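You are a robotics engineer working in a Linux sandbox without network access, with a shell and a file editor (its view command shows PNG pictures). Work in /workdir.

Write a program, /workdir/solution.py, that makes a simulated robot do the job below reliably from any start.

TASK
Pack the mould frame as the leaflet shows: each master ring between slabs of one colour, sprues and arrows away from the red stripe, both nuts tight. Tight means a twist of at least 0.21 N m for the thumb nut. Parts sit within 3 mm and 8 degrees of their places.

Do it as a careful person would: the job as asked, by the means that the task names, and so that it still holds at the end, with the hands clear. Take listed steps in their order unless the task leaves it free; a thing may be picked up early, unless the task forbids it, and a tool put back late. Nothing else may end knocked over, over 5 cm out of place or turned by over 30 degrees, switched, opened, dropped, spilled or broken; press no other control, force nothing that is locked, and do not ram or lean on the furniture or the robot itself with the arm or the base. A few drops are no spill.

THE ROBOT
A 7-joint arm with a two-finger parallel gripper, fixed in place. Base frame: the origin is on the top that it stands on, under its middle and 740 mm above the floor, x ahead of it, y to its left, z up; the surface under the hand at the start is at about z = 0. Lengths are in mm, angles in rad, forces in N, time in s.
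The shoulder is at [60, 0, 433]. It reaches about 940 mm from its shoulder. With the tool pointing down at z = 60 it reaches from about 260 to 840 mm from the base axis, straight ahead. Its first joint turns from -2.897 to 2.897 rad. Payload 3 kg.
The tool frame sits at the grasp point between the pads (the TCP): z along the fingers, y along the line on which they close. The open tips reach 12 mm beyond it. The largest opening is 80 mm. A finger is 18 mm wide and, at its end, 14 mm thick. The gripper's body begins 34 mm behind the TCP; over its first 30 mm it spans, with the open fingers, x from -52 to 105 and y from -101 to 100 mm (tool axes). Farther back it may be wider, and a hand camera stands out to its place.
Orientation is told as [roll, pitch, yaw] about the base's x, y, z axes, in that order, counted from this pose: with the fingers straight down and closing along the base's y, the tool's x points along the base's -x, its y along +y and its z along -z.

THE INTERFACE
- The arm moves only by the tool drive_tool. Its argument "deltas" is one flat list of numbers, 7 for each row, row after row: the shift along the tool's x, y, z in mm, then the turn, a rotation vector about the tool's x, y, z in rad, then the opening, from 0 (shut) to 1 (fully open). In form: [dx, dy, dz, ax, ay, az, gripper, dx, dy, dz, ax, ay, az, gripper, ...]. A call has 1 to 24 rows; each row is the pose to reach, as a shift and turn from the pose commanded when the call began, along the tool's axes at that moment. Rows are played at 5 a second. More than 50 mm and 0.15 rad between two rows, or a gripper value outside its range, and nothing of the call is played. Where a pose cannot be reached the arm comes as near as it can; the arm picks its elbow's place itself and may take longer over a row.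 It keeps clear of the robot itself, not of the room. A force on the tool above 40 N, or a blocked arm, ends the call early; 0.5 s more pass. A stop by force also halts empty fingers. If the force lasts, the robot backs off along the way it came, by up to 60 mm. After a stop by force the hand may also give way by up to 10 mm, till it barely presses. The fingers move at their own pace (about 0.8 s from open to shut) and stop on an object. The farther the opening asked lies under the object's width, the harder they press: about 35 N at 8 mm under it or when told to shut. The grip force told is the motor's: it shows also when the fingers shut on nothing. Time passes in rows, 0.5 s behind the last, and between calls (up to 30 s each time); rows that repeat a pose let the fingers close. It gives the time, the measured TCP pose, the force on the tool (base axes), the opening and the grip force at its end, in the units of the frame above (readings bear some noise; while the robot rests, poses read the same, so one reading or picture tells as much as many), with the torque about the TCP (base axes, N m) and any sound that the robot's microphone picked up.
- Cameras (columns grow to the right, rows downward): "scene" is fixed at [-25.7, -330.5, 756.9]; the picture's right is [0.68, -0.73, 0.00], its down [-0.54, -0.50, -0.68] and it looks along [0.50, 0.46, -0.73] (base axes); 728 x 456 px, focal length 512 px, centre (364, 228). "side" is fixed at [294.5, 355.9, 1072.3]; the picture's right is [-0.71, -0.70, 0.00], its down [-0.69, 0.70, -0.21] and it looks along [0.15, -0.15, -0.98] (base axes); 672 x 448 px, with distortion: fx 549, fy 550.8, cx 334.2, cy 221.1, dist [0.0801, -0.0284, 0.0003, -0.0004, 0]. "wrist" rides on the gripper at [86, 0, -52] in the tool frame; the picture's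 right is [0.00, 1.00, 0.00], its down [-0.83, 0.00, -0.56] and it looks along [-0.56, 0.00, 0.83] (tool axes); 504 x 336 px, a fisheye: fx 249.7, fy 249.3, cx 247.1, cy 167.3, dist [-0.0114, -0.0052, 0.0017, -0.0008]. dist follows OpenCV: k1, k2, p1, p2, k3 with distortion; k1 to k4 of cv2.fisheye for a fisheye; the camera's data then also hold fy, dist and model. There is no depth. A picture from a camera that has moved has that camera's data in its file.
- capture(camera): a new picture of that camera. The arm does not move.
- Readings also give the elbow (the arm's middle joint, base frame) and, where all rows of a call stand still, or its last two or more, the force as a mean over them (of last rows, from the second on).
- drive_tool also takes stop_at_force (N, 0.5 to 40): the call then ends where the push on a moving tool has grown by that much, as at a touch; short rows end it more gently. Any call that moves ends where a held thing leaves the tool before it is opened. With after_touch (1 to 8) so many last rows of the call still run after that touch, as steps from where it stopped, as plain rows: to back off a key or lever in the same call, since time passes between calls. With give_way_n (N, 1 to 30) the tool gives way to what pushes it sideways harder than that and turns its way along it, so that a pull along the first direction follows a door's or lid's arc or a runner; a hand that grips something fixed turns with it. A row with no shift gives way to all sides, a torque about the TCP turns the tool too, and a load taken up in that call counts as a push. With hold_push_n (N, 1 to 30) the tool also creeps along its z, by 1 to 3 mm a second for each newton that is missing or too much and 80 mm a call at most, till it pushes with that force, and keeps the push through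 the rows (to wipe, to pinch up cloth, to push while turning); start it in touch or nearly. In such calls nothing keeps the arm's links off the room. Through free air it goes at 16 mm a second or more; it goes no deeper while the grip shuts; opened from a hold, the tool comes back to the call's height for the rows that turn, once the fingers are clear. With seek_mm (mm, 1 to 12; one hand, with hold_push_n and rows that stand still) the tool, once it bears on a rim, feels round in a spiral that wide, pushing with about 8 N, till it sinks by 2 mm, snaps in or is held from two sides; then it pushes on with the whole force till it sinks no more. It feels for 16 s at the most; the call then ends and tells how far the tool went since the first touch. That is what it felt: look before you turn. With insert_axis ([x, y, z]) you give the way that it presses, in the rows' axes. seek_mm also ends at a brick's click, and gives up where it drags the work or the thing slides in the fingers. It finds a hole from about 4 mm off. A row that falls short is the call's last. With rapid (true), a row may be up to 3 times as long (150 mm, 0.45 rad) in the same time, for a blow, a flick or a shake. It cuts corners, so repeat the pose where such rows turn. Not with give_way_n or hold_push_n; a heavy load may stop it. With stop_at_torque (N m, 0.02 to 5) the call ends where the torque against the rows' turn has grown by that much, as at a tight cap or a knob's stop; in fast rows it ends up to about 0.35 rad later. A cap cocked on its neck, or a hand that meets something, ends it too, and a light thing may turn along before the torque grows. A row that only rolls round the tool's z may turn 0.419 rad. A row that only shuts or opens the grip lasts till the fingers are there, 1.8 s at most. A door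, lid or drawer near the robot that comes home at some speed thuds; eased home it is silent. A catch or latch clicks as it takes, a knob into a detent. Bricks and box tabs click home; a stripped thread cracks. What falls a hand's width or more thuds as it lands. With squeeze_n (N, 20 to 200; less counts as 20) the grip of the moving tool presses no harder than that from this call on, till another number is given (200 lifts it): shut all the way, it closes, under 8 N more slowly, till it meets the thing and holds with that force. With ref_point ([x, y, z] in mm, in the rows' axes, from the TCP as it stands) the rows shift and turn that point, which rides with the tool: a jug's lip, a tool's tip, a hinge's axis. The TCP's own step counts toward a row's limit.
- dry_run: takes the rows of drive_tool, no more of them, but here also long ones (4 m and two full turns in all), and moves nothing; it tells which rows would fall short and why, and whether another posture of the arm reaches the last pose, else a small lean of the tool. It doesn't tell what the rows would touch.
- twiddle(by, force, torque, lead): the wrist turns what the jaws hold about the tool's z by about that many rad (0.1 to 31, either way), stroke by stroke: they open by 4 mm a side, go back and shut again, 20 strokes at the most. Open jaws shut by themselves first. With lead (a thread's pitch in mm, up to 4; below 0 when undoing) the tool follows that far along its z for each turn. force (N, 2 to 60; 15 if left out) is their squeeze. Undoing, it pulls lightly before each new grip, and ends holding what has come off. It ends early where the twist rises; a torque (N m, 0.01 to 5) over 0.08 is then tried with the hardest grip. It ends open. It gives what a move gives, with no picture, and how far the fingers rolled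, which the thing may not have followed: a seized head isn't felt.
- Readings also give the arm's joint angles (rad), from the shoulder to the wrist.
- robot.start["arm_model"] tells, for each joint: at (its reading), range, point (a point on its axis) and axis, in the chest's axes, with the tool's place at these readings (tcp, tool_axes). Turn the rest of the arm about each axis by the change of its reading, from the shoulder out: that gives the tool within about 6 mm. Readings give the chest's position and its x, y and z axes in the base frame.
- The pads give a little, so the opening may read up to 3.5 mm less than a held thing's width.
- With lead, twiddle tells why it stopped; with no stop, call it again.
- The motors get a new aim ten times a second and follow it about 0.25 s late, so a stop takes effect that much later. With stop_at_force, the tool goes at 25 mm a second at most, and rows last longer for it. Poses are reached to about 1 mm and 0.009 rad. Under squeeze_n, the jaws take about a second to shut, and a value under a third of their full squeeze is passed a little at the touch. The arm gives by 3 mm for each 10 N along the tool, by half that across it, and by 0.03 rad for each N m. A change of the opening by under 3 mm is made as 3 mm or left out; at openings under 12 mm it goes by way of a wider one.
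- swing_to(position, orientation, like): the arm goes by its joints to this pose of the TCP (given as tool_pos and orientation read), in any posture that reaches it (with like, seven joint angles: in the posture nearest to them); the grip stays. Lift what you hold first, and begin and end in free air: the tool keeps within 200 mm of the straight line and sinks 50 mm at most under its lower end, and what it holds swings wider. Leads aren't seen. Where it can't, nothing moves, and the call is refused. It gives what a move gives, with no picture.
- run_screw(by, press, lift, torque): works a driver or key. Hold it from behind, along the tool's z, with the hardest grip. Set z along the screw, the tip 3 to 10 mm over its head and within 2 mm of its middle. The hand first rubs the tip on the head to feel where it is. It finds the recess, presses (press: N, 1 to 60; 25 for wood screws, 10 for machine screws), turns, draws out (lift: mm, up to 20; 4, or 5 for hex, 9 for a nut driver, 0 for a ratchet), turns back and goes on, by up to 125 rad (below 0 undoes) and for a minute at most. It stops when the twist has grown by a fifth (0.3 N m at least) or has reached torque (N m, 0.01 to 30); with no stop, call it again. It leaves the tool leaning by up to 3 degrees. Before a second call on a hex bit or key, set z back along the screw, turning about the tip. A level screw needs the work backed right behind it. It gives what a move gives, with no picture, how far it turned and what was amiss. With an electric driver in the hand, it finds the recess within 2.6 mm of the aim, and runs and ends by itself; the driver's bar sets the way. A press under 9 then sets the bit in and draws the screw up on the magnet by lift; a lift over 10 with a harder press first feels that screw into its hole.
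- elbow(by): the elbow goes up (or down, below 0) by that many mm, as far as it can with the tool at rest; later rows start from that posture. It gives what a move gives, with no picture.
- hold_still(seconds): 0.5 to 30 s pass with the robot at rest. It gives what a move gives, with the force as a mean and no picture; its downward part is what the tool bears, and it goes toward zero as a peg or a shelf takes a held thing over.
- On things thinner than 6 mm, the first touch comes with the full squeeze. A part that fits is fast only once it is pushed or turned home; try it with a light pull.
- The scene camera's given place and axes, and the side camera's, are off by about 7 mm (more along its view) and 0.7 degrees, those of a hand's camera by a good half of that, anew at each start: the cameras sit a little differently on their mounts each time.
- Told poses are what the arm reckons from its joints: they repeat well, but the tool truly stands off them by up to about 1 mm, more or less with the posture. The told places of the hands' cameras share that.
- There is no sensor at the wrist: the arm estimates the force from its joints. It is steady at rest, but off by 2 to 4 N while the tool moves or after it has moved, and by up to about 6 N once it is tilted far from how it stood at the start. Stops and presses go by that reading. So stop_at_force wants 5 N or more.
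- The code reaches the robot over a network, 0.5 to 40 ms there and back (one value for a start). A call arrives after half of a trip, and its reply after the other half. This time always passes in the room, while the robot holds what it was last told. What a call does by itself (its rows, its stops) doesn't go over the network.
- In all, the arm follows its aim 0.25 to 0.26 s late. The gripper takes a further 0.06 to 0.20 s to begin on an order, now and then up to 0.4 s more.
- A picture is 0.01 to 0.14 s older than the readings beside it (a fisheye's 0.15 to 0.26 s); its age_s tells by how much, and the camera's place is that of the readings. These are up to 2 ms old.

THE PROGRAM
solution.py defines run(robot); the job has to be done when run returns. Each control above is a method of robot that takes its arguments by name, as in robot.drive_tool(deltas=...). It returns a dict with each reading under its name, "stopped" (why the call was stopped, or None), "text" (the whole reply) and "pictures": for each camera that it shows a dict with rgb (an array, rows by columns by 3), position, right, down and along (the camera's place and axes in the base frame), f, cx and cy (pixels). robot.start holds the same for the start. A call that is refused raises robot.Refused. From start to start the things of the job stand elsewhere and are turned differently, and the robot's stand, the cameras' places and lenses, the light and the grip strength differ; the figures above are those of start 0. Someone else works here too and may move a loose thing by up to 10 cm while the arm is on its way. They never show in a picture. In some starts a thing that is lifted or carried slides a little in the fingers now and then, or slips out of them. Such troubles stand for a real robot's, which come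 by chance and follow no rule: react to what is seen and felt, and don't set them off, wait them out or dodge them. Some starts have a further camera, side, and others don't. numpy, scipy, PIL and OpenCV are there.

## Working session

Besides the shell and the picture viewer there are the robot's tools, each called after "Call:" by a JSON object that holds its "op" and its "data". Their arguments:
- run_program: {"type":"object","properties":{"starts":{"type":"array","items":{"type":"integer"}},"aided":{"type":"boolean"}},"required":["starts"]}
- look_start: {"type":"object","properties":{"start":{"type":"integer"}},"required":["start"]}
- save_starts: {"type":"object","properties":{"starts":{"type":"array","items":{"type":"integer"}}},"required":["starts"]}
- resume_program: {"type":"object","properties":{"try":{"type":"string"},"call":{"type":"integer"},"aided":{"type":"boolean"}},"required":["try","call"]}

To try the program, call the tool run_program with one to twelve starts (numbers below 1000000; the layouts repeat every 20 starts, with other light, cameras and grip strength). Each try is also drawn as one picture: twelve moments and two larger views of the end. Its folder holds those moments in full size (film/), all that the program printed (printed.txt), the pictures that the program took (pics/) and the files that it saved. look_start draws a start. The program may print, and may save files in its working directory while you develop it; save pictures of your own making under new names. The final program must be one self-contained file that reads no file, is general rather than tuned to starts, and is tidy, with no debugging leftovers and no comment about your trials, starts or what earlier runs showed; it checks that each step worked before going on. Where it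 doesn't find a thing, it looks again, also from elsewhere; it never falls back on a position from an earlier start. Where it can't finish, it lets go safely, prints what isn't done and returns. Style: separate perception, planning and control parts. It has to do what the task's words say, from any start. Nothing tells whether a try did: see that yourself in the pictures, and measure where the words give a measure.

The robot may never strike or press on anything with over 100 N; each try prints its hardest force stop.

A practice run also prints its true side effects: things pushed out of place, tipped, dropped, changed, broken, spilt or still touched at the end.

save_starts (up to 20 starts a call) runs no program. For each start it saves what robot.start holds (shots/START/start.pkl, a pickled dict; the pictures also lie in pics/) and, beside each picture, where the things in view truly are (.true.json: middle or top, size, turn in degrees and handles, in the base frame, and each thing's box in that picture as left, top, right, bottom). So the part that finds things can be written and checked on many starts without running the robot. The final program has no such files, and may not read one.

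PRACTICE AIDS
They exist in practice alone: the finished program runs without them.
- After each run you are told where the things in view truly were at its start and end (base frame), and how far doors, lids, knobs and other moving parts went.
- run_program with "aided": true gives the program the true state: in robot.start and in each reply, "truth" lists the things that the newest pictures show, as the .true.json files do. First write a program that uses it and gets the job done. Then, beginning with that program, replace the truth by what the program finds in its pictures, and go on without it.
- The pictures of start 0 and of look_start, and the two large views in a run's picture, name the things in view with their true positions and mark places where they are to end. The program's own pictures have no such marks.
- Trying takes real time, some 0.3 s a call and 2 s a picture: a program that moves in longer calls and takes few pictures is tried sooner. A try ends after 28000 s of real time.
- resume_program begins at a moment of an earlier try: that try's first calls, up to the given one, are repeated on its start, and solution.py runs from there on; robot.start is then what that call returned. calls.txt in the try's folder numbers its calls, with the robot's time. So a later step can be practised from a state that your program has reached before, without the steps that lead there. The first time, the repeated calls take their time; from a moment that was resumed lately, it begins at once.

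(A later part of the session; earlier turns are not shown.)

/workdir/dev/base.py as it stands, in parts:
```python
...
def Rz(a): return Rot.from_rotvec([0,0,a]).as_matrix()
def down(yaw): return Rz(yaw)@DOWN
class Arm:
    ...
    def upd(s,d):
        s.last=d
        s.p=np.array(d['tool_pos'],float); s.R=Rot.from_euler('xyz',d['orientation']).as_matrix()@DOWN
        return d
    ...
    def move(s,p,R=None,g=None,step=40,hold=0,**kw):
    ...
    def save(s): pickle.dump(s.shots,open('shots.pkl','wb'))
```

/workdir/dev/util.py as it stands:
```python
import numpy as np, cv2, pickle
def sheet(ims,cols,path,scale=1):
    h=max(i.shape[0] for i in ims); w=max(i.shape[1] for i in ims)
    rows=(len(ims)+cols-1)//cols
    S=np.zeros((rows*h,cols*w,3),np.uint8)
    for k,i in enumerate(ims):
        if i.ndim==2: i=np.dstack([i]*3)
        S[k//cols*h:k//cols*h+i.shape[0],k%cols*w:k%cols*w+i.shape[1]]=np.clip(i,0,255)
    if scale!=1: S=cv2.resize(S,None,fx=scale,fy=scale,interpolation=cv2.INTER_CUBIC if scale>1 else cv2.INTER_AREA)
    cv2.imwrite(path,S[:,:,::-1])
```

View /workdir/tmp/a.png

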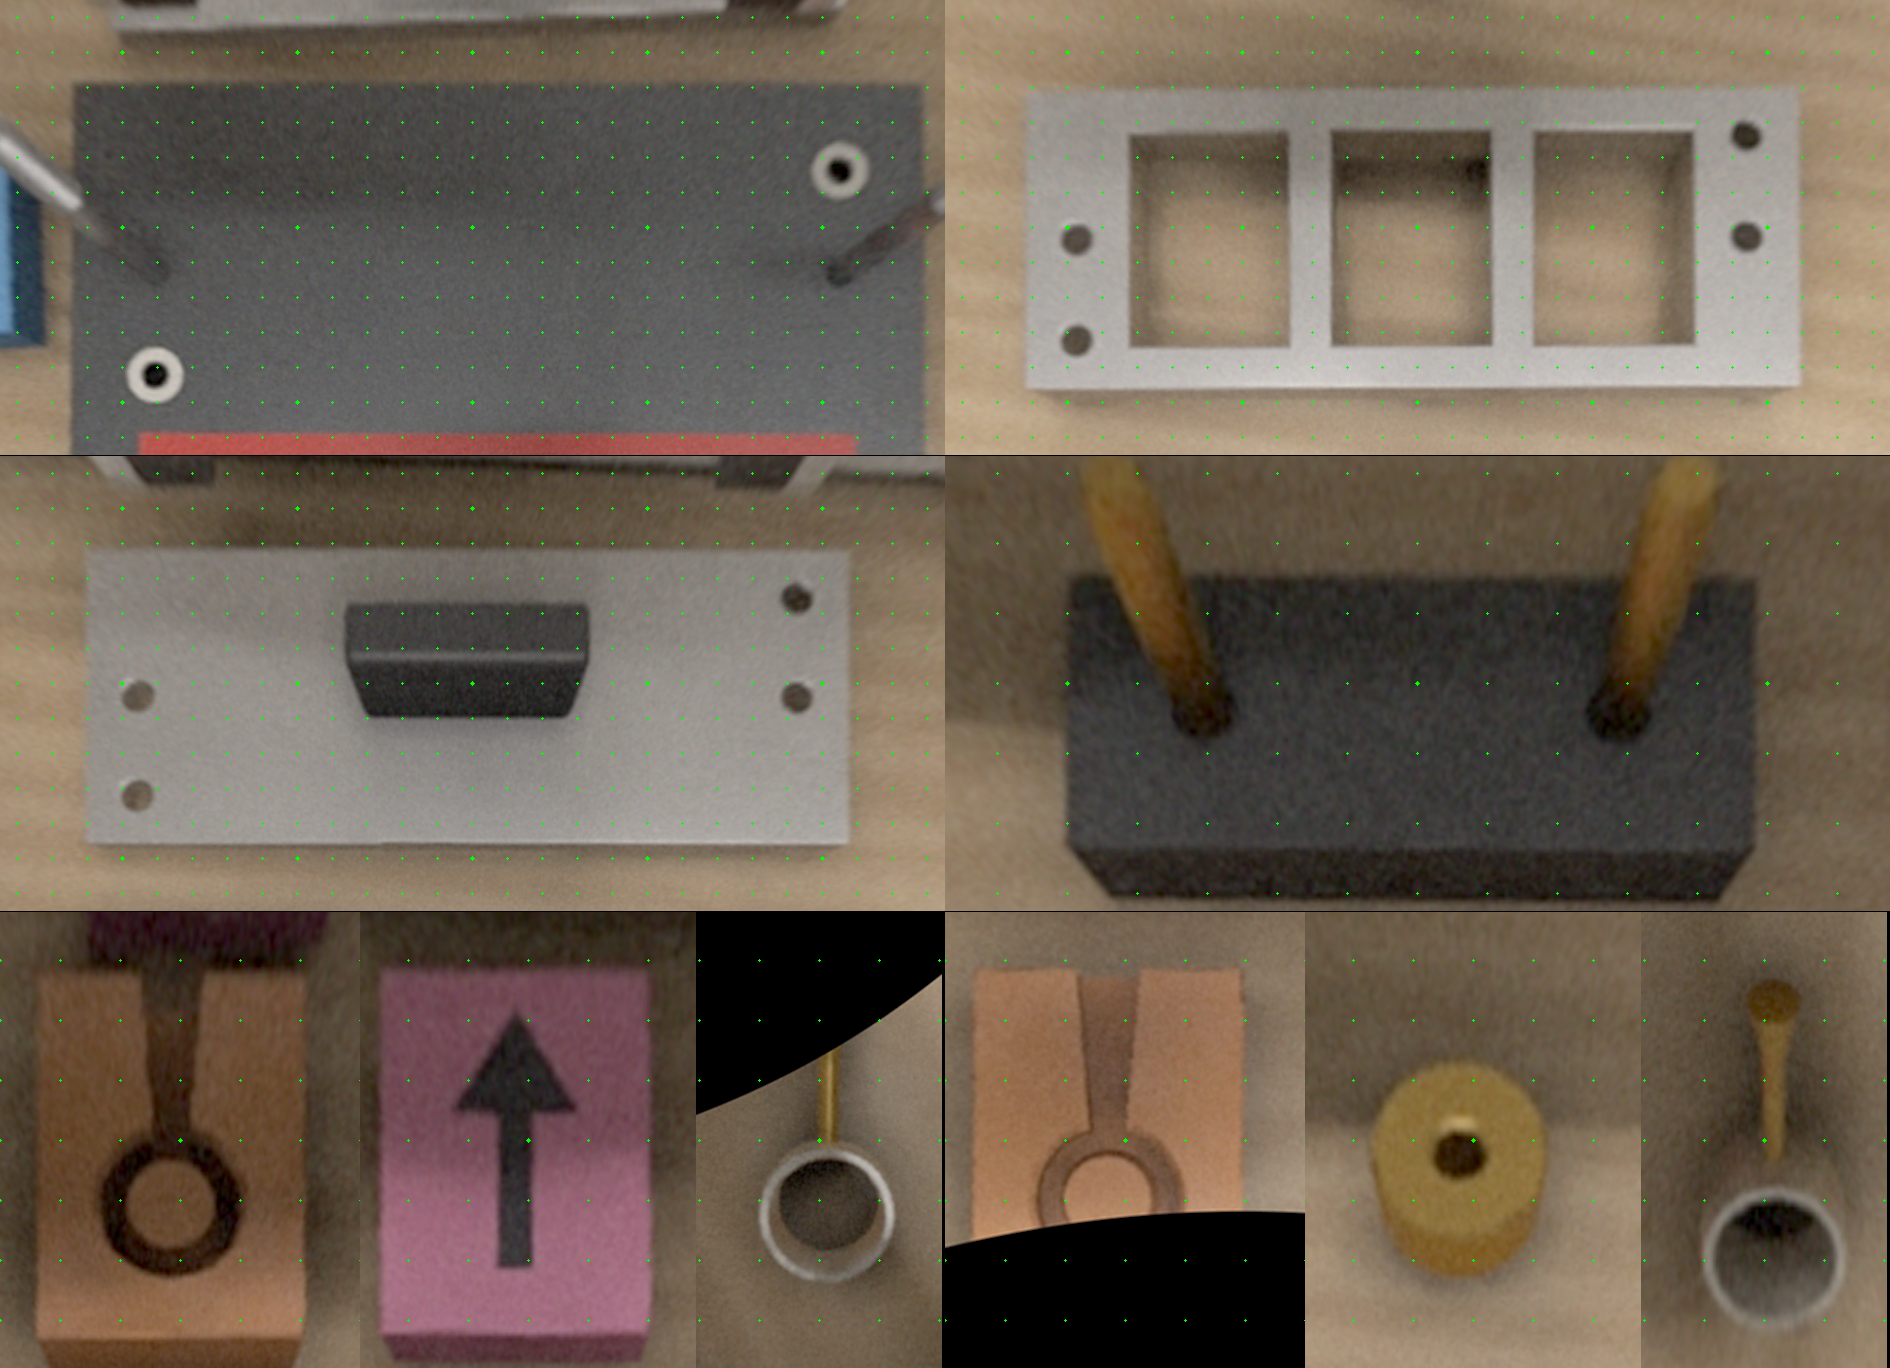

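```bash
cd /workdir; cat > tmp/t2.py <<'E'
import sys,re; sys.path.insert(0,'dev')
from util import *
from base import *
from scipy.optimize import least_squares
from scipy import ndimage as ndi
np.set_printoptions(suppress=True,precision=3,linewidth=150)
S=[d['pictures']['wrist'] for n,d in pickle.load(open('runs/002_start0/shots.pkl','rb'))]
def proj(c,X,m):
    Rc=np.array([c['right'],c['down'],c['along']]); q=(X-c['position'])@Rc.T
    q=(q-m[:3])@Rot.from_rotvec(m[3:6]/100).as_matrix()
    r=np.hypot(q[...,0],q[...,1])+1e-9; th=np.arctan2(r,q[...,2]); k=c['dist']
    td=th*(1+(k[0]+m[9]/100)*th**2+k[1]*th**4+k[2]*th**6+k[3]*th**8)*(1+m[6]/100)
    return np.stack([c['f']*td*q[...,0]/r+c['cx']+m[7],c['fy']*td*q[...,1]/r+c['cy']+m[8]],-1)
def seg(a,b,n):
    a,b=np.array(a,float),np.array(b,float); t=(np.arange(n)[:,None]+1)/(n+1)
    return np.c_[a+t*(b-a),np.tile((b-a)/np.linalg.norm(b-a),(n,1))]
def rect(cx,cy,w,h,z,nx,ny):
    c=[(cx-w/2,cy-h/2,z),(cx+w/2,cy-h/2,z),(cx+w/2,cy+h/2,z),(cx-w/2,cy+h/2,z)]
    return np.vstack([seg(c[i],c[(i+1)%4],ny if i%2 else nx) for i in range(4)])
def circ(cx,cy,r,z,n):
    a=np.arange(n)*2*np.pi/n
    return np.c_[cx+r*np.cos(a),cy+r*np.sin(a),0*a+z,-np.sin(a),np.cos(a),0*a]
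D=dict(bw=238,bh=110,bz=15,hx=96,hy=29,wr=8,br=4.2,sw=200,s0=-46,fw=222,fh=86,fz=12,ww=46,wh=62,wp=58,fr=4.5,fs=4.5,pz=6,pr=4.5,ps=4.5,hw=60,hh=14,hz=28,
  lw=45,lh=61,cy=-8,co=12.2,ci=7.5,ch0=3,ch1=5,a0=-18,a1=7,a2=24,aw=3,ah=10,ow=100,oh=40,oz=16,nr=15,nh=4.3,ro=11.3,ri=9.3)
K=list(D)
def models(d):
    g=type('G',(),d)
    holes=lambda z,r,s:[circ(k*g.hx,k*g.hy,r,z,12) for k in(-1,1)]+[circ(k*g.hx,0,s,z,12) for k in(-1,1)]
    return dict(base=np.vstack([rect(0,0,g.bw,g.bh,g.bz,40,20),seg((-g.sw/2,g.s0,g.bz),(g.sw/2,g.s0,g.bz),40)]+[seg((k*g.sw/2,g.s0,g.bz),(k*g.sw/2,-g.bh/2,g.bz),4) for k in(-1,1)]+[circ(k*g.hx,k*g.hy,r,g.bz,n) for k in(-1,1) for r,n in((g.wr,24),(g.br,12))]),
     frame=np.vstack([rect(0,0,g.fw,g.fh,g.fz,40,16)]+[rect(k*g.wp,0,g.ww,g.wh,g.fz,8,10) for k in(-1,0,1)]+holes(g.fz,g.fr,g.fs)),
     plate=np.vstack([rect(0,0,g.fw,g.fh,g.pz,40,16),rect(0,0,g.hw,g.hh,g.hz,12,4)[12:],rect(0,0,g.hw,g.hh,g.pz,12,4)[:12]]+holes(g.pz,g.pr,g.ps)),
     bed=np.vstack([rect(0,0,g.lw,g.lh,12,12,16),circ(0,g.cy,g.co,12,24),circ(0,g.cy,g.ci,12,16)]+[seg((k*g.ch0,4,12),(k*g.ch1,30,12),8) for k in(-1,1)]),
     cover=np.vstack([rect(0,0,g.lw,g.lh,12,12,16),seg((-g.aw,g.a0,12),(g.aw,g.a0,12),3)]+[s for k in(-1,1) for s in(seg((k*g.aw,g.a0,12),(k*g.aw,g.a1,12),8),seg((k*g.aw,g.a1,12),(k*g.ah,g.a1,12),3),seg((k*g.ah,g.a1,12),(0,g.a2,12),6))]),
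     holder=np.vstack([rect(0,0,g.ow,g.oh,g.oz,20,10),rect(0,0,g.ow,g.oh,0,20,10)[:20]]),
     nut=np.vstack([circ(0,0,g.nr,16,30),circ(0,0,g.nh,16,12)]),ring=np.vstack([circ(0,0,g.ro,9,24),circ(0,0,g.ri,9,24)]))
O=[('base',[504,157,-135],[0,1,2,3,4,5,6,7,8,13,14,21,24]),('frame',[333,-85,-129],[9,10,11,12,6,24]),('frame',[235,15,-135],[0,8,24]),('plate',[592,69,-133],[0,13,14,23,3,5]),('bed',[631,390,-138],[17,18,2]),('cover',[682,325,-137],[2,3,4,15,16,17]),('cover',[623,258,-133],[2,3,4,15,16,17]),('holder',[722,257.5,-137],[15,16,4]),('nut',[409,-151,0],[11,12,9,24]),('ring',[376,175,0],[21,22,19,7])]
x=np.r_[np.zeros(10),list(D.values()),np.ravel([o[1] for o in O])]
x[:3]=[-1.5,2,0]
def unpack(x): return x[:10],dict(zip(K,x[10:10+len(K)])),x[10+len(K):].reshape(-1,3)
def world(M,p):
    R=Rz(np.radians(p[2])); return M[:,:3]@R.T+[p[0],p[1],0],M[:,3:]@R.T
IM=[cv2.GaussianBlur(c['rgb'].astype(np.float32),(0,0),0.6) for c in S]
def measure(i,P,T,m,rad):
    c=S[i];u=proj(c,P,m);t=proj(c,P+.3*T,m)-u;t/=np.linalg.norm(t,axis=1)[:,None];n=t[:,::-1]*[1,-1]
    s=np.arange(-rad-1,rad+1.01,.5);pr=0
    for k in(-1,0,1):
        q=(u[:,None]+s[None,:,None]*n[:,None]+k*t[:,None]).astype(np.float32); pr=pr+cv2.remap(IM[i],q[...,0],q[...,1],cv2.INTER_CUBIC)/3
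    g=np.linalg.norm(pr[:,2:]-pr[:,:-2],axis=2);s=s[1:-1]
    pk=(g[:,1:-1]>g[:,:-2])&(g[:,1:-1]>=g[:,2:]);sc=g[:,1:-1]*pk*np.exp(-.5*(s[1:-1]/rad)**2);j=sc.argmax(1)+1;r=np.arange(len(u))
    a,b,cc=g[r,j-1],g[r,j],g[r,j+1];off=s[j]+.25*(a-cc)/np.minimum(a-2*b+cc,-1e-6)
    ok=(sc.max(1)>7)&(u[:,1]>4)&(u[:,1]<232)&(np.hypot(u[:,0]-252,u[:,1]-168)<245)
    return ok,u+off[:,None]*n,n
for it,rad in enumerate([7,5,4,3,2,2,1.5,1.5,1.5]):
    m,d,ps=unpack(x);Ms=models(d);C=[]
    for k,o in enumerate(O):
        P,T=world(Ms[o[0]],ps[k])
        for i in o[2]: C.append((k,i)+measure(i,P,T,m,rad))
    x0=x.copy();w=np.r_[[.1]*6,[1e3 if it<8 else .01]*4,[100 if it<2 and k not in('bw','bh','s0','sw','bz') else .5 for k in K],[.01]*(3*len(O))]
    def res(x,split=False):
        m,d,ps=unpack(x);Ms=models(d);W=[world(Ms[o[0]],p)[0] for o,p in zip(O,ps)]
        r=[((proj(S[i],W[k][ok],m)-u[ok])*n[ok]).sum(1) for k,i,ok,u,n in C]
        return r if split else np.r_[np.hstack(r),np.tile(w*(x-x0),20)/20,[(d['fz']-12)*3]*50]
    x=least_squares(res,x,loss='soft_l1' if it<3 else 'cauchy',f_scale=.3,max_nfev=12).x
    if it>=7:
        m,d,ps=unpack(x);print(m,{k:round(float(v),2) for k,v in d.items()},ps.tolist().__repr__()[:0],ps.ravel());print([(C[j][0],C[j][1],round(float(np.median(abs(r))),2)) for j,r in enumerate(res(x,True)) if len(r)],np.median(abs(np.hstack(res(x,True)))))
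E
time python3 tmp/t2.py
```

```text
[-0.745  0.259  0.504 -0.578  0.096 -0.162 -0.002  0.    -0.     0.   ] {'bw': 239.77, 'bh': 108.25, 'bz': 14.35, 'hx': 96.02, 'hy': 29.05, 'wr': 7.65, 'br': 3.55, 'sw': 200.28, 's0': -45.2, 'fw': 221.91, 'fh': 85.8, 'fz': 12.0, 'ww': 46.28, 'wh': 62.19, 'wp': 57.95, 'fr': 4.27, 'fs': 4.31, 'pz': 5.95, 'pr': 4.37, 'ps': 4.31, 'hw': 58.16, 'hh': 12.29, 'hz': 27.92, 'lw': 44.76, 'lh': 60.98, 'cy': -8.05, 'co': 12.21, 'ci': 7.25, 'ch0': 2.42, 'ch1': 5.42, 'a0': -19.45, 'a1': 5.75, 'a2': 23.56, 'aw': 2.85, 'ah': 11.11, 'ow': 100.91, 'oh': 40.01, 'oz': 12.58, 'nr': 14.54, 'nh': 4.23, 'ro': 11.1, 'ri': 9.61}  [ 498.13   154.388 -135.023  333.113  -83.403 -128.694  235.208   16.975 -135.618  591.924   70.135 -132.962  631.159  392.026 -136.271  682.766
  326.517 -137.091  623.493  259.617 -132.57   721.973  259.583 -137.247  409.806 -148.695   -0.058  376.813  176.556   14.555]
[(0, 0, 0.26), (0, 1, 0.49), (0, 2, 0.41), (0, 3, 0.22), (0, 4, 0.24), (0, 5, 0.26), (0, 6, 0.2), (0, 7, 0.33), (0, 8, 0.33), (0, 13, 0.34), (0, 14, 0.15), (0, 21, 0.29), (0, 24, 0.14), (1, 9, 0.55), (1, 10, 0.21), (1, 11, 0.4), (1, 12, 0.27), (1, 6, 0.19), (1, 24, 0.11), (2, 0, 0.23), (2, 8, 0.23), (2, 24, 0.17), (3, 0, 0.38), (3, 13, 0.2), (3, 14, 0.17), (3, 23, 0.26), (3, 3, 0.17), (3, 5, 0.22), (4, 17, 0.37), (4, 18, 0.5), (4, 2, 0.32), (5, 2, 0.34), (5, 4, 0.25), (5, 15, 0.25), (5, 16, 1.64), (5, 17, 0.2), (6, 2, 0.33), (6, 3, 0.42), (6, 4, 0.19), (6, 15, 0.82), (6, 16, 0.63), (6, 17, 0.61), (7, 15, 0.83), (7, 16, 0.42), (7, 4, 0.17), (8, 11, 0.44), (8, 12, 0.49), (8, 24, 0.25), (9, 21, 0.26), (9, 22, 0.28), (9, 19, 0.47), (9, 7, 0.63)] 0.2739290711156612
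[-0.683  0.174  0.791 -0.398  0.366 -0.138 -0.144  0.741 -0.517  0.017] {'bw': 239.74, 'bh': 108.26, 'bz': 14.37, 'hx': 96.03, 'hy': 29.05, 'wr': 7.65, 'br': 3.54, 'sw': 200.27, 's0': -45.19, 'fw': 221.97, 'fh': 85.84, 'fz': 12.0, 'ww': 46.27, 'wh': 62.26, 'wp': 57.92, 'fr': 4.27, 'fs': 4.29, 'pz': 5.93, 'pr': 4.37, 'ps': 4.31, 'hw': 58.29, 'hh': 12.37, 'hz': 27.81, 'lw': 44.72, 'lh': 60.97, 'cy': -8.11, 'co': 12.26, 'ci': 7.24, 'ch0': 2.41, 'ch1': 5.41, 'a0': -19.49, 'a1': 5.79, 'a2': 23.57, 'aw': 2.86, 'ah': 11.07, 'ow': 101.09, 'oh': 40.03, 'oz': 12.52, 'nr': 14.75, 'nh': 4.4, 'ro': 11.09, 'ri': 9.61}  [ 498.127  154.399 -135.035  333.115  -83.381 -128.697  235.203   17.022 -135.637  591.92    70.122 -132.97   631.103  392.039 -136.109  682.752
  326.572 -137.09   623.476  259.604 -132.557  721.915  259.553 -137.215  409.763 -148.772  -13.332  376.774  176.59    15.212]
[(0, 0, 0.26), (0, 1, 0.53), (0, 2, 0.4), (0, 3, 0.21), (0, 4, 0.28), (0, 5, 0.25), (0, 6, 0.2), (0, 7, 0.3), (0, 8, 0.3), (0, 13, 0.36), (0, 14, 0.18), (0, 21, 0.26), (0, 24, 0.13), (1, 9, 0.56), (1, 10, 0.21), (1, 11, 0.4), (1, 12, 0.27), (1, 6, 0.15), (1, 24, 0.09), (2, 0, 0.21), (2, 8, 0.25), (2, 24, 0.17), (3, 0, 0.37), (3, 13, 0.2), (3, 14, 0.17), (3, 23, 0.26), (3, 3, 0.16), (3, 5, 0.2), (4, 17, 0.43), (4, 18, 0.43), (4, 2, 0.37), (5, 2, 0.47), (5, 4, 0.24), (5, 15, 0.23), (5, 16, 1.59), (5, 17, 0.18), (6, 2, 0.32), (6, 3, 0.47), (6, 4, 0.18), (6, 15, 0.84), (6, 16, 0.48), (6, 17, 0.69), (7, 15, 0.82), (7, 16, 0.41), (7, 4, 0.16), (8, 11, 0.57), (8, 12, 0.65), (8, 24, 0.2), (9, 21, 0.28), (9, 22, 0.28), (9, 19, 0.44), (9, 7, 0.6)] 0.2711749881812123
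real	0m37.553s
user	0m49.740s
sys	0m0.332s
```

```bash
cd /workdir; cat >> tmp/t2.py <<'E'
m,d,ps=unpack(x);Ms=models(d);W=[world(Ms[o[0]],p)[0] for o,p in zip(O,ps)]
V=[]
for v in range(25):
    Cs=[c for c in C if c[1]==v]
    if not Cs: continue
    def rv(e): 
        mm=m.copy();mm[:6]+=e
        return np.hstack([((proj(S[i],W[k][ok],mm)-u[ok])*n[ok]).sum(1) for k,i,ok,u,n in Cs]+[e*[.5,.5,.5,1,1,1]])
    e=least_squares(rv,np.zeros(6),loss='cauchy',f_scale=.3).x
    print(v,e,np.median(abs(rv(e))).round(3),len(rv(e)))
    if v in(1,9,16,14):
        im=cv2.resize(S[v]['rgb'],None,fx=2,fy=2)
        for k,i,ok,u,n in Cs:
            p=proj(S[i],W[k][ok],m);r=((u[ok]-p)*n[ok]).sum(1)[:,None]*n[ok]
            for a,b in zip(p,r): cv2.line(im,tuple((a*2+.5).astype(int)),tuple((a*2+b*20).astype(int)),(0,255,0));cv2.circle(im,tuple((a*2+.5).astype(int)),1,(255,0,0))
        V.append(im[:520])
sheet(V,2,'tmp/a.png')
E
python3 tmp/t2.py | tail -24
```

```text
0 [ 0.19  -0.291 -0.233 -0.091 -0.192 -0.021] 0.175 401
1 [ 0.829 -0.258 -0.135 -0.317  0.065  0.046] 0.147 239
2 [ 0.165 -0.469 -0.42  -0.172  0.004 -0.249] 0.213 413
3 [-0.619 -0.147 -0.31  -0.178  0.402 -0.082] 0.16 234
4 [-0.082  0.202 -0.087  0.243  0.056 -0.064] 0.165 361
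5 [ 0.435 -0.128  0.374 -0.019 -0.134  0.03 ] 0.132 220
6 [ 0.024  0.09   0.277 -0.017  0.032 -0.015] 0.142 301
7 [ 0.645  0.202  0.245  0.175 -0.384  0.138] 0.176 152
8 [ 0.113 -0.558 -0.008 -0.444 -0.17   0.136] 0.179 258
9 [-0.241  0.716 -0.042  0.112  0.209  0.113] 0.145 274
10 [-0.068 -0.007  0.231  0.091 -0.068 -0.017] 0.115 192
11 [-0.196  0.191 -0.146  0.327  0.07   0.066] 0.195 161
12 [-0.252 -0.069 -0.209 -0.311  0.158  0.159] 0.173 115
13 [ 1.115 -0.1   -0.077  0.04  -0.342 -0.026] 0.133 308
14 [ 0.234  0.354 -0.111  0.267 -0.189 -0.028] 0.155 253
15 [-0.282  3.483  1.071  2.488  0.464 -0.648] 0.267 227
16 [ 1.159  0.492  0.336  0.186 -0.635 -0.183] 0.186 147
17 [ 0.149  0.506 -0.56   0.455 -0.202  0.037] 0.246 240
18 [-0.301  0.337 -0.555  0.253  0.011 -1.97 ] 0.19 68
19 [ 0.097 -0.22  -0.242  0.001 -0.02   0.016] 0.237 54
21 [ 0.133  0.074  0.176  0.069 -0.023 -0.414] 0.158 136
22 [ 0.007 -0.197  0.231 -0.045 -0.007 -0.005] 0.192 54
23 [ 0.404  0.065  0.019 -0.073 -0.03   0.046] 0.178 194
24 [-0.263 -0.12  -0.047 -0.05   0.119 -0.027] 0.143 689
```

View /workdir/tmp/a.png

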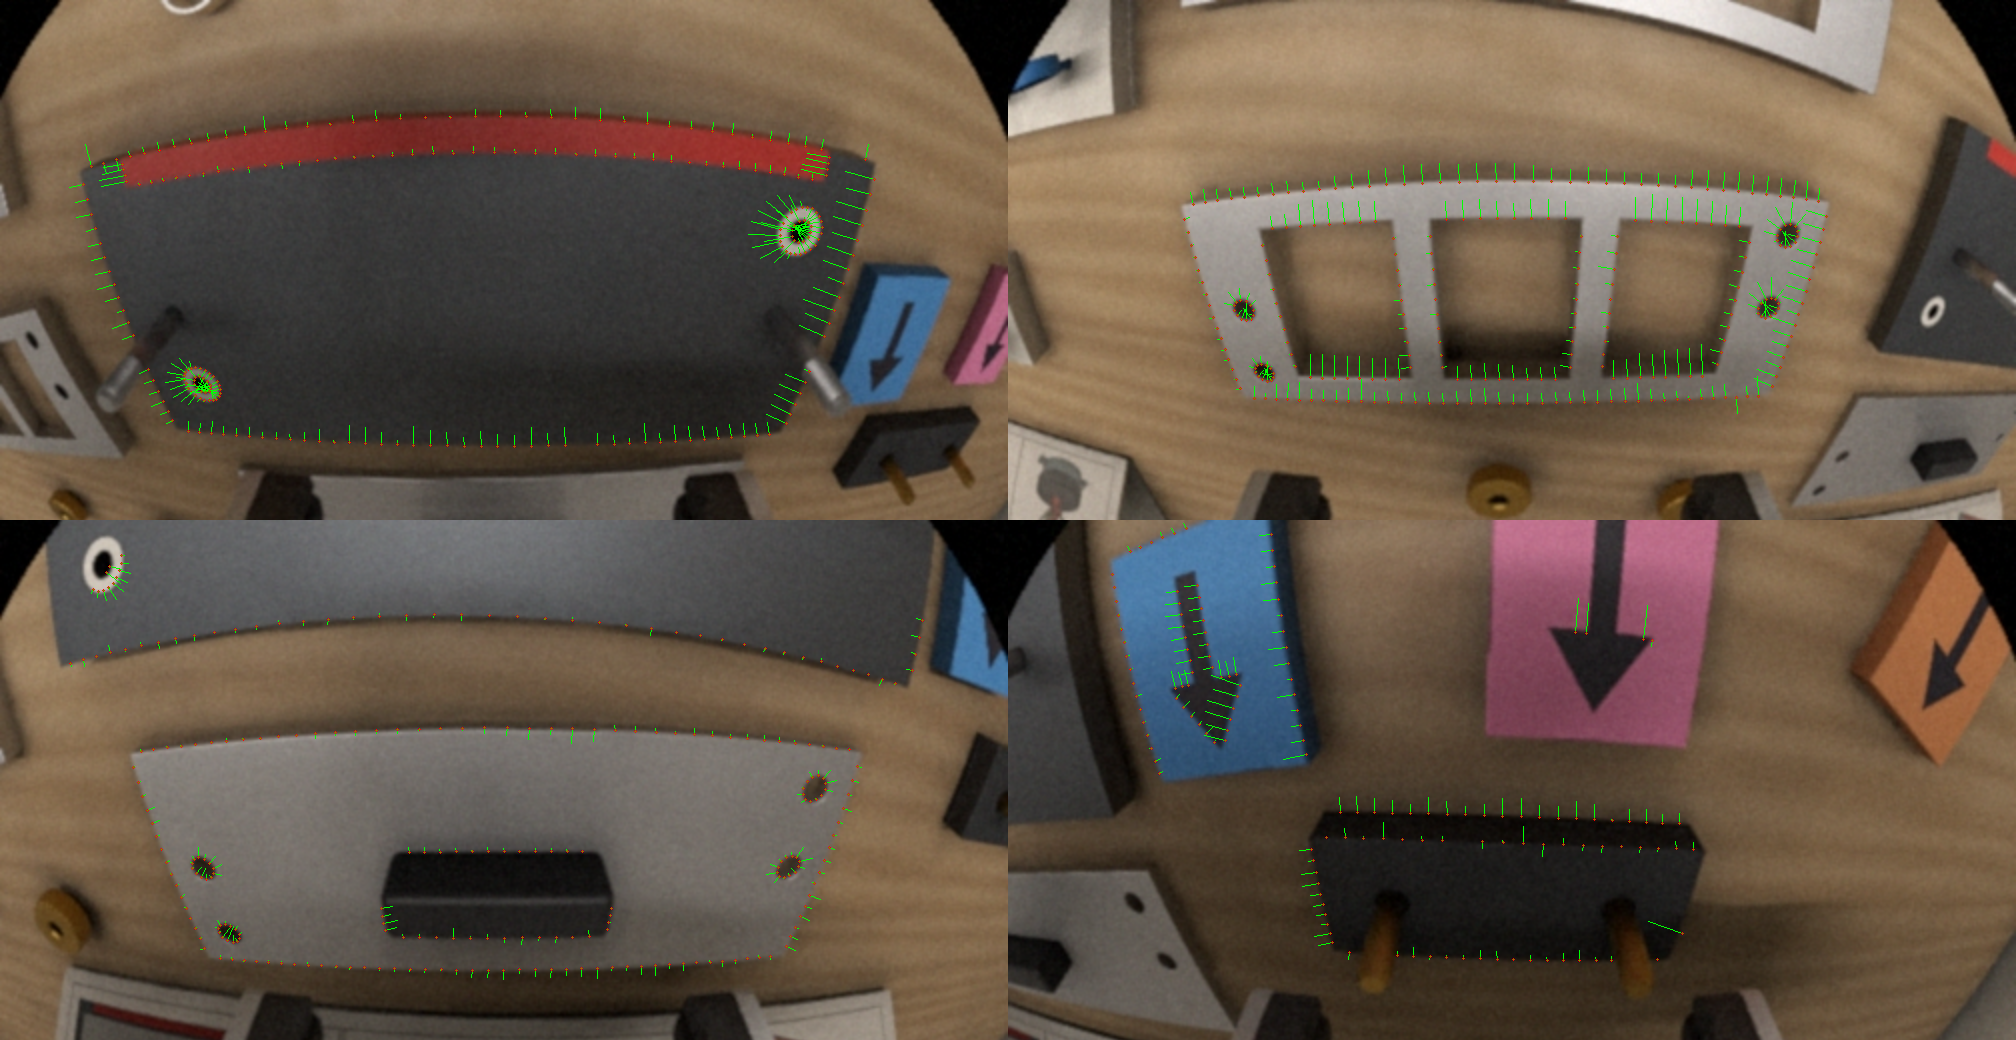

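```bash
cd /workdir; cat dev/base.py > solution.py; cat >> solution.py <<'E'
import builtins
def print(*a): pass
def run(robot):
    a=Arm(robot)
    R=down(np.radians(-45))
    a.move([420,0,300],R)
    c=np.array([498,153.,90])+[20,-20,0]
    def shot(n):
        a.shot(n); a.shots[-1][1]['read']={k:v for k,v in a.last.items() if k!='pictures'}
    for d in [(60,0,0),(-60,0,0),(0,60,0),(0,-60,0),(0,0,60)]:
        a.move(c+d,R); a.move(c,R); shot(f'from{d}')
        a.upd(robot.hold_still(seconds=0.5)); shot('+.5')
        a.upd(robot.hold_still(seconds=2)); shot('+2')
    for d in [(.2,0,0,0,0,0)]*4+[(-.2,0,0,0,0,0)]*5+[(0,.5,0,0,0,0)]*3+[(0,-.5,0,0,0,0)]*3+[(0,0,0,0,0,.002)]*4+[(0,0,0,0,0,-.002)]*6:
        a.upd(robot.drive_tool(deltas=[*d,1.0]*2)); shot(f'step{d}')
    for k in range(6):
        a.move(c,R,hold=1); shot('iter')
    a.save()
E
cat > tmp/t3.py <<'E'
src=open('tmp/t2.py').read().split("O=[(")[0].replace('002_start0','003_start0')
exec(src)
t=open('tmp/t2.py').read(); exec(t[t.index('def world'):t.index('for it,rad')])
A=pickle.load(open('runs/003_start0/shots.pkl','rb'))
D.update(bw=240,bh=108,bz=14,wr=7.65,br=3.55,s0=-45,pz=6,pr=4.3,ps=4.3,hw=58.2,hh=12.3)
Ms=models(D);P,T=map(np.vstack,zip(world(Ms['base'],[498.13,154.39,-135.02]),world(Ms['plate'],[591.92,70.13,-132.96])))
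m0=np.r_[-0.745,0.259,0.504,-0.578,0.096,-0.162,0,0,0,0]
c0=np.array([518,133.,90]);R0=down(np.radians(-45))
np.set_printoptions(precision=2,sign=' ',floatmode='fixed')
for i in range(len(S)):
    e=np.zeros(6)
    for rad in(3,2,1.5):
        ok,u,n=measure(i,P,T,m0+np.r_[e,0,0,0,0],rad)
        e=least_squares(lambda e:((proj(S[i],P[ok],m0+np.r_[e,0,0,0,0])-u[ok])*n[ok]).sum(1),e,loss='cauchy',f_scale=.3).x
    c=S[i];Rc=np.array([c['right'],c['down'],c['along']]).T
    Rt=Rc@Rot.from_rotvec(e[3:]/100).as_matrix();k=np.array([0,41.95,92.0])
    told=c['position']+Rc@k;true=c['position']+Rc@e[:3]+Rt@k
    if i==0: Rr=Rc
    r=A[i][1]['read']
    print('%-22s'%A[i][0].replace(' ','')[:22],'read',R0.T@(r['tool_pos']-c0),'cam',R0.T@(told-c0-[.67,1.45,0]),'seen-cam',R0.T@(true-told),'rot told',R0.T@Rot.from_matrix(Rc@Rr.T).as_rotvec()*1e3,'seen-told',R0.T@Rc@e[3:]*10)
E
```

```text
(no output)
```

Call:
{"op": "run_program", "data": {"starts": [0], "aided": true}}

```text
start 0: the program ran to its end; ended at 62 s after 98 calls; force stops 0; side effects: none; picture: runs/003_start0/film.png
truly, at the start (base frame, mm): guide pin middle [744.0, 278.0, 23.0], turned 43.0 degrees; guide pin middle [700.0, 237.0, 23.0], turned 43.0 degrees; window frame middle [235.0, 15.0, 6.0], turned -135.0 degrees; window frame middle [333.0, -85.0, 6.0], turned -129.0 degrees; pink rubber bed middle [508.0, 389.0, 6.0], turned -99.0 degrees; pink rubber cover middle [682.0, 325.0, 6.0], turned -137.0 degrees; master ring middle [441.0, 310.0, 5.0], turned 104.0 degrees; orange rubber bed middle [631.0, 390.0, 6.0], turned -138.0 degrees; orange rubber cover middle [749.0, 405.0, 6.0], turned -162.0 degrees; master ring middle [414.0, 234.0, 5.0], turned 135.0 degrees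; blue rubber bed middle [539.0, 505.0, 6.0], turned -168.0 degrees; blue rubber cover middle [623.0, 258.0, 6.0], turned -133.0 degrees; master ring middle [364.0, 172.0, 5.0], turned 105.0 degrees; press plate middle [592.0, 69.0, 14.0], turned -133.0 degrees; thumb nut middle [482.0, -88.0, 8.0], turned 61.0 degrees; thumb nut middle [409.0, -151.0, 8.0], turned 82.0 degrees
truly, at the end (base frame, mm): guide pin middle [744.0, 278.0, 23.0], turned 43.0 degrees; guide pin middle [700.0, 237.0, 23.0], turned 43.0 degrees; window frame middle [235.0, 15.0, 6.0], turned -135.0 degrees; window frame middle [333.0, -85.0, 6.0], turned -129.0 degrees; pink rubber bed middle [508.0, 389.0, 6.0], turned -99.0 degrees; pink rubber cover middle [682.0, 325.0, 6.0], turned -137.0 degrees; master ring middle [441.0, 310.0, 5.0], turned 104.0 degrees; orange rubber bed middle [631.0, 390.0, 6.0], turned -138.0 degrees; orange rubber cover middle [749.0, 405.0, 6.0], turned -162.0 degrees; master ring middle [414.0, 234.0, 5.0], turned 135.0 degrees; blue rubber bed middle [539.0, 505.0, 6.0], turned -168.0 degrees; blue rubber cover middle [623.0, 258.0, 6.0], turned -133.0 degrees; master ring middle [364.0, 172.0, 5.0], turned 105.0 degrees; press plate middle [592.0, 69.0, 14.0], turned -133.0 degrees; thumb nut middle [482.0, -88.0, 8.0], turned 61.0 degrees; thumb nut middle [409.0, -151.0, 8.0], turned 82.0 degrees
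```

```bash
cd /workdir; ls runs; python3 tmp/t3.py
```

```text
002_start0
003_start0
from(60,0,0)           read [ 0.00  0.00 -0.50] cam [ 0.16 -0.19 -0.54] seen-cam [ 0.22 -0.84  0.18] rot told [ 0.00 -0.00  0.00] seen-told [-2.95 -5.33  0.79]
+.5                    read [-0.14  0.14 -0.30] cam [ 0.08 -0.10 -0.35] seen-cam [ 0.28  0.19  0.09] rot told [ 1.59  1.01 -0.22] seen-told [-1.53 -4.83 -0.56]
+2                     read [-0.14  0.14 -0.30] cam [ 0.07 -0.10 -0.46] seen-cam [ 0.30  0.24  0.17] rot told [ 1.49  0.93 -0.25] seen-told [-1.13 -4.87 -0.44]
from(-60,0,0)          read [ 0.21  0.07  0.30] cam [ 0.24  0.12 -0.09] seen-cam [ 0.64 -0.50  0.46] rot told [ 9.58  2.75 -1.90] seen-told [ 0.56 -3.45 -1.72]
+.5                    read [ 0.21 -0.35  0.30] cam [ 0.16 -0.23  0.19] seen-cam [ 0.22 -0.30  0.24] rot told [ 7.50  1.35 -1.56] seen-told [-2.41 -3.93 -0.63]
+2                     read [ 0.21 -0.35  0.30] cam [ 0.24 -0.17  0.19] seen-cam [ 0.16 -0.35  0.24] rot told [ 7.54  1.40 -1.60] seen-told [-2.29 -3.98 -0.45]
from(0,60,0)           read [ 0.99 -0.28  0.80] cam [ 0.95 -0.55  0.50] seen-cam [-0.22 -0.32  0.36] rot told [ 9.89  1.52 -1.82] seen-told [-1.13 -5.01  0.66]
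+.5                    read [-0.07  0.07  0.40] cam [ 0.18 -0.26  0.32] seen-cam [-0.21  0.16  0.18] rot told [11.08  0.55 -0.92] seen-told [-0.86 -5.56 -0.56]
+2                     read [ 0.14  0.14  0.40] cam [ 0.32 -0.25  0.30] seen-cam [ 0.18 -0.05  0.25] rot told [11.02  0.39 -1.04] seen-told [-2.30 -4.49 -0.51]
from(0,-60,0)          read [ 0.71  0.28  0.40] cam [ 0.80  0.05  0.38] seen-cam [ 0.66  0.29  0.12] rot told [11.70 -1.08 -0.05] seen-told [ 0.32 -5.57  0.31]
+.5                    read [ 0.49  0.78  0.30] cam [ 0.65  0.55  0.25] seen-cam [ 0.28  0.14  0.22] rot told [10.12 -0.17 -0.81] seen-told [-1.12 -5.60  0.61]
+2                     read [ 0.57  0.85  0.30] cam [ 0.64  0.55  0.25] seen-cam [ 0.23  0.05  0.27] rot told [10.16 -0.22 -0.82] seen-told [-1.88 -4.85  0.48]
from(0,0,60)           read [ 0.28 -0.14 -0.20] cam [ 0.44 -0.31 -0.23] seen-cam [ 0.68 -0.59  1.43] rot told [10.33  8.08 -1.66] seen-told [ 2.56 -2.09  0.13]
+.5                    read [ 0.28 -0.28 -0.30] cam [ 0.26 -0.39 -0.40] seen-cam [ 0.42 -0.15  0.32] rot told [ 9.60  7.28 -1.93] seen-told [-1.37 -4.64  0.09]
+2                     read [ 0.28 -0.28 -0.30] cam [ 0.26 -0.39 -0.39] seen-cam [ 0.43 -0.08  0.27] rot told [ 9.60  7.36 -1.94] seen-told [-0.68 -4.71  0.28]
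step(0.2,0,0,0,0,0)    read [ 0.35 -0.35 -0.30] cam [ 0.26 -0.39 -0.39] seen-cam [ 0.44 -0.20  0.31] rot told [ 9.60  7.36 -1.94] seen-told [-1.50 -4.81  0.14]
step(0.2,0,0,0,0,0)    read [ 0.28 -0.28 -0.30] cam [ 0.26 -0.39 -0.39] seen-cam [ 0.44 -0.20  0.31] rot told [ 9.60  7.36 -1.94] seen-told [-1.72 -4.85  0.04]
step(0.2,0,0,0,0,0)    read [ 1.27 -0.28 -0.40] cam [ 1.53 -0.41 -0.21] seen-cam [ 0.23 -0.25  0.21] rot told [ 9.65  7.22 -1.71] seen-told [-1.83 -5.25  0.02]
step(0.2,0,0,0,0,0)    read [ 1.27 -0.28 -0.40] cam [ 1.53 -0.40 -0.19] seen-cam [ 0.25 -0.11  0.18] rot told [ 9.62  7.36 -1.73] seen-told [-1.66 -5.97 -0.12]
step(-0.2,0,0,0,0,0)   read [ 1.27 -0.28 -0.40] cam [ 1.53 -0.40 -0.19] seen-cam [ 0.22 -0.13  0.18] rot told [ 9.62  7.36 -1.73] seen-told [-1.72 -5.20 -0.04]
step(-0.2,0,0,0,0,0)   read [ 1.27 -0.28 -0.40] cam [ 1.53 -0.40 -0.19] seen-cam [ 0.22 -0.14  0.18] rot told [ 9.62  7.36 -1.73] seen-told [-1.95 -5.50 -0.25]
step(-0.2,0,0,0,0,0)   read [ 0.49 -0.35  0.00] cam [ 0.40 -0.53 -0.01] seen-cam [ 0.39  0.05  0.03] rot told [ 9.47  7.24 -1.83] seen-told [-0.71 -5.23  0.11]
step(-0.2,0,0,0,0,0)   read [ 0.49 -0.35  0.00] cam [ 0.46 -0.45 -0.01] seen-cam [ 0.26 -0.03  0.01] rot told [ 9.39  7.21 -1.85] seen-told [-0.63 -4.61  0.26]
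step(-0.2,0,0,0,0,0)   read [ 0.49 -0.35  0.00] cam [ 0.32 -0.45 -0.01] seen-cam [ 0.42 -0.03 -0.02] rot told [ 9.39  7.21 -1.85] seen-told [-0.75 -4.93  0.17]
step(0,0.5,0,0,0,0)    read [ 0.42  0.85 -0.20] cam [ 0.34  0.55 -0.08] seen-cam [ 0.39 -0.09  0.08] rot told [ 9.33  7.46 -1.90] seen-told [-1.52 -5.22  0.11]
step(0,0.5,0,0,0,0)    read [ 0.49  0.78 -0.20] cam [ 0.27  0.47 -0.08] seen-cam [ 0.52 -0.01  0.09] rot told [ 9.29  7.46 -1.84] seen-told [-0.93 -5.72  0.15]
step(0,0.5,0,0,0,0)    read [ 0.35  1.63 -0.10] cam [ 0.48  1.64 -0.19] seen-cam [ 0.20 -0.22  0.22] rot told [ 9.41  7.43 -1.56] seen-told [-2.31 -5.47 -0.70]
step(0,-0.5,0,0,0,0)   read [ 0.28  0.57  0.00] cam [ 0.26  0.30  0.11] seen-cam [ 0.55  0.11  0.06] rot told [ 9.60  7.34 -1.67] seen-told [-0.51 -4.63  0.16]
step(0,-0.5,0,0,0,0)   read [ 0.35  0.64  0.00] cam [ 0.33  0.37  0.11] seen-cam [ 0.47  0.30 -0.03] rot told [ 9.62  7.36 -1.73] seen-told [ 0.34 -5.26  0.31]
step(0,-0.5,0,0,0,0)   read [ 0.42 -0.28  0.00] cam [ 0.55 -0.53  0.01] seen-cam [ 0.37 -0.05  0.23] rot told [ 9.47  7.41 -1.80] seen-told [-0.56 -5.44  0.15]
step(0,0,0,0,0,0.002)  read [ 0.35 -0.21  0.00] cam [ 0.47 -0.46  0.01] seen-cam [ 0.39  0.02  0.11] rot told [ 9.47  7.41 -1.83] seen-told [-0.19 -5.36  0.32]
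step(0,0,0,0,0,0.002)  read [ 0.42 -0.28  0.00] cam [ 0.55 -0.60  0.02] seen-cam [ 0.25 -0.07  0.18] rot told [ 9.37  7.59  7.20] seen-told [-1.73 -4.61 -0.27]
step(0,0,0,0,0,0.002)  read [ 0.42 -0.28  0.00] cam [ 0.55 -0.59  0.02] seen-cam [ 0.28 -0.08  0.21] rot told [ 9.46  7.59  7.14] seen-told [-2.01 -5.21 -0.37]
step(0,0,0,0,0,0.002)  read [ 0.42 -0.28  0.00] cam [ 0.55 -0.60  0.02] seen-cam [ 0.28 -0.03  0.19] rot told [ 9.44  7.61  7.17] seen-told [-1.57 -5.12 -0.26]
step(0,0,0,0,0,-0.002) read [ 0.35 -0.21  0.00] cam [ 0.55 -0.60  0.02] seen-cam [ 0.30 -0.00  0.15] rot told [ 9.37  7.59  7.20] seen-told [-1.08 -5.40  0.01]
step(0,0,0,0,0,-0.002) read [ 0.35 -0.21  0.00] cam [ 0.55 -0.60  0.02] seen-cam [ 0.26 -0.02  0.16] rot told [ 9.37  7.59  7.20] seen-told [-1.58 -4.95 -0.30]
step(0,0,0,0,0,-0.002) read [ 0.35 -0.21  0.00] cam [ 0.55 -0.60  0.02] seen-cam [ 0.31  0.08  0.16] rot told [ 9.39  7.61  7.17] seen-told [-0.89 -5.90 -0.28]
step(0,0,0,0,0,-0.002) read [ 0.42 -0.28  0.00] cam [ 0.40 -0.68  0.31] seen-cam [ 0.42  0.12 -0.06] rot told [ 9.54  7.34 -1.74] seen-told [-1.00 -4.54 -0.06]
step(0,0,0,0,0,-0.002) read [ 0.42 -0.28  0.00] cam [ 0.41 -0.69  0.31] seen-cam [ 0.48  0.14 -0.04] rot told [ 9.55  7.39 -1.69] seen-told [-1.15 -5.25 -0.06]
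step(0,0,0,0,0,-0.002) read [ 0.42 -0.28  0.10] cam [ 0.48 -0.76  0.31] seen-cam [ 0.35  0.10 -0.09] rot told [ 9.55  7.39 -1.66] seen-told [-1.66 -4.41 -0.06]
iter                   read [-0.21  0.21 -0.10] cam [ 0.04  0.23  0.19] seen-cam [ 0.23 -0.22  0.07] rot told [ 9.77  7.24 -1.81] seen-told [-1.74 -4.98  0.16]
iter                   read [-0.28  0.28 -0.10] cam [ 0.04  0.23  0.19] seen-cam [ 0.18 -0.23 -0.03] rot told [ 9.77  7.24 -1.81] seen-told [-2.08 -4.69  0.20]
iter                   read [-0.07 -0.07  0.00] cam [ 0.02 -0.25  0.20] seen-cam [ 0.54 -0.11  0.12] rot told [ 4.36  1.46  5.48] seen-told [-2.77 -4.25 -0.26]
iter                   read [ 0.07 -0.07  0.10] cam [ 0.53 -0.25  0.31] seen-cam [-0.03 -0.09  0.07] rot told [ 4.14  1.68 -3.44] seen-told [-1.88 -4.72 -0.37]
iter                   read [ 0.07  0.07  0.20] cam [ 0.28 -0.20  0.36] seen-cam [ 0.26 -0.04  0.10] rot told [ 13.00   2.26   5.33] seen-told [-2.04 -4.85 -0.20]
iter                   read [ 0.28 -0.28 -0.70] cam [ 0.35  0.02 -0.52] seen-cam [ 0.23 -0.35 -0.09] rot told [ 3.62 10.52 -3.80] seen-told [-1.89 -5.37 -0.66]
```

```bash
cd /workdir; cat dev/base.py > solution.py; cat >> solution.py <<'E'
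def run(robot):
    np.set_printoptions(precision=2,sign=' ',floatmode='fixed',suppress=True)
    a=Arm(robot); st=dict(p=a.p.copy(),R=a.R.copy())
    def go(name,rows,hold=2,**kw):
        rows=[list(map(float,r)) for r in rows]; rows+=[rows[-1]]*hold
        t=a.last['time']
        d=a.upd(robot.drive_tool(deltas=[x for r in rows for x in r+[1.0]],**kw))
        st['p']=st['p']+st['R']@rows[-1][:3]; st['R']=st['R']@Rot.from_rotvec(rows[-1][3:]).as_matrix()
        print('%-16s'%name,st['R'].T@(a.p-st['p']),np.round(Rot.from_matrix(st['R'].T@a.R).as_rotvec()*1e3).astype(int),'%.1f'%(d['time']-t))
    def line(d,n): return [np.array(d)*k/n for k in range(1,n+1)]
    go('big',line([0,200,0,0,0,0],5))
    go('down',line([0,0,100,0,0,0],4))
    for L in (1.3,1.7,2.3,3,3.7,5,10.3,20.6,40.2):
        go(f'x{L}',line([-L,0,0,0,0,0],1)); go(f'y{L}',line([0,L,0,0,0,0],1))
    for L in (0.012,0.016,0.02,0.03,0.05,0.1):
        go(f'rz{L}',line([0,0,0,0,0,L],1)); go(f'ry{L}',line([0,0,0,0,L,0],1));go(f'-ry{L}',line([0,0,0,0,-L,0],1))
    for k in range(3):
        go('x.3 z5',line([.3,0,5,0,0,0],1));go('y.3 z-5',line([0,.3,-5,0,0,0],1))
    for k in range(3):
        go('guard z10',line([.3,0,10,0,0,0],2),stop_at_force=8);go('y.3 z-10',line([0,.3,-10,0,0,0],3))
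    go('y100',line([0,100,0,0,0,0],3));go('rz1',line([0,0,0,0,0,1],3));go('rz-1',line([0,0,0,0,0,-1],8))
E
```

```text
(no output)
```

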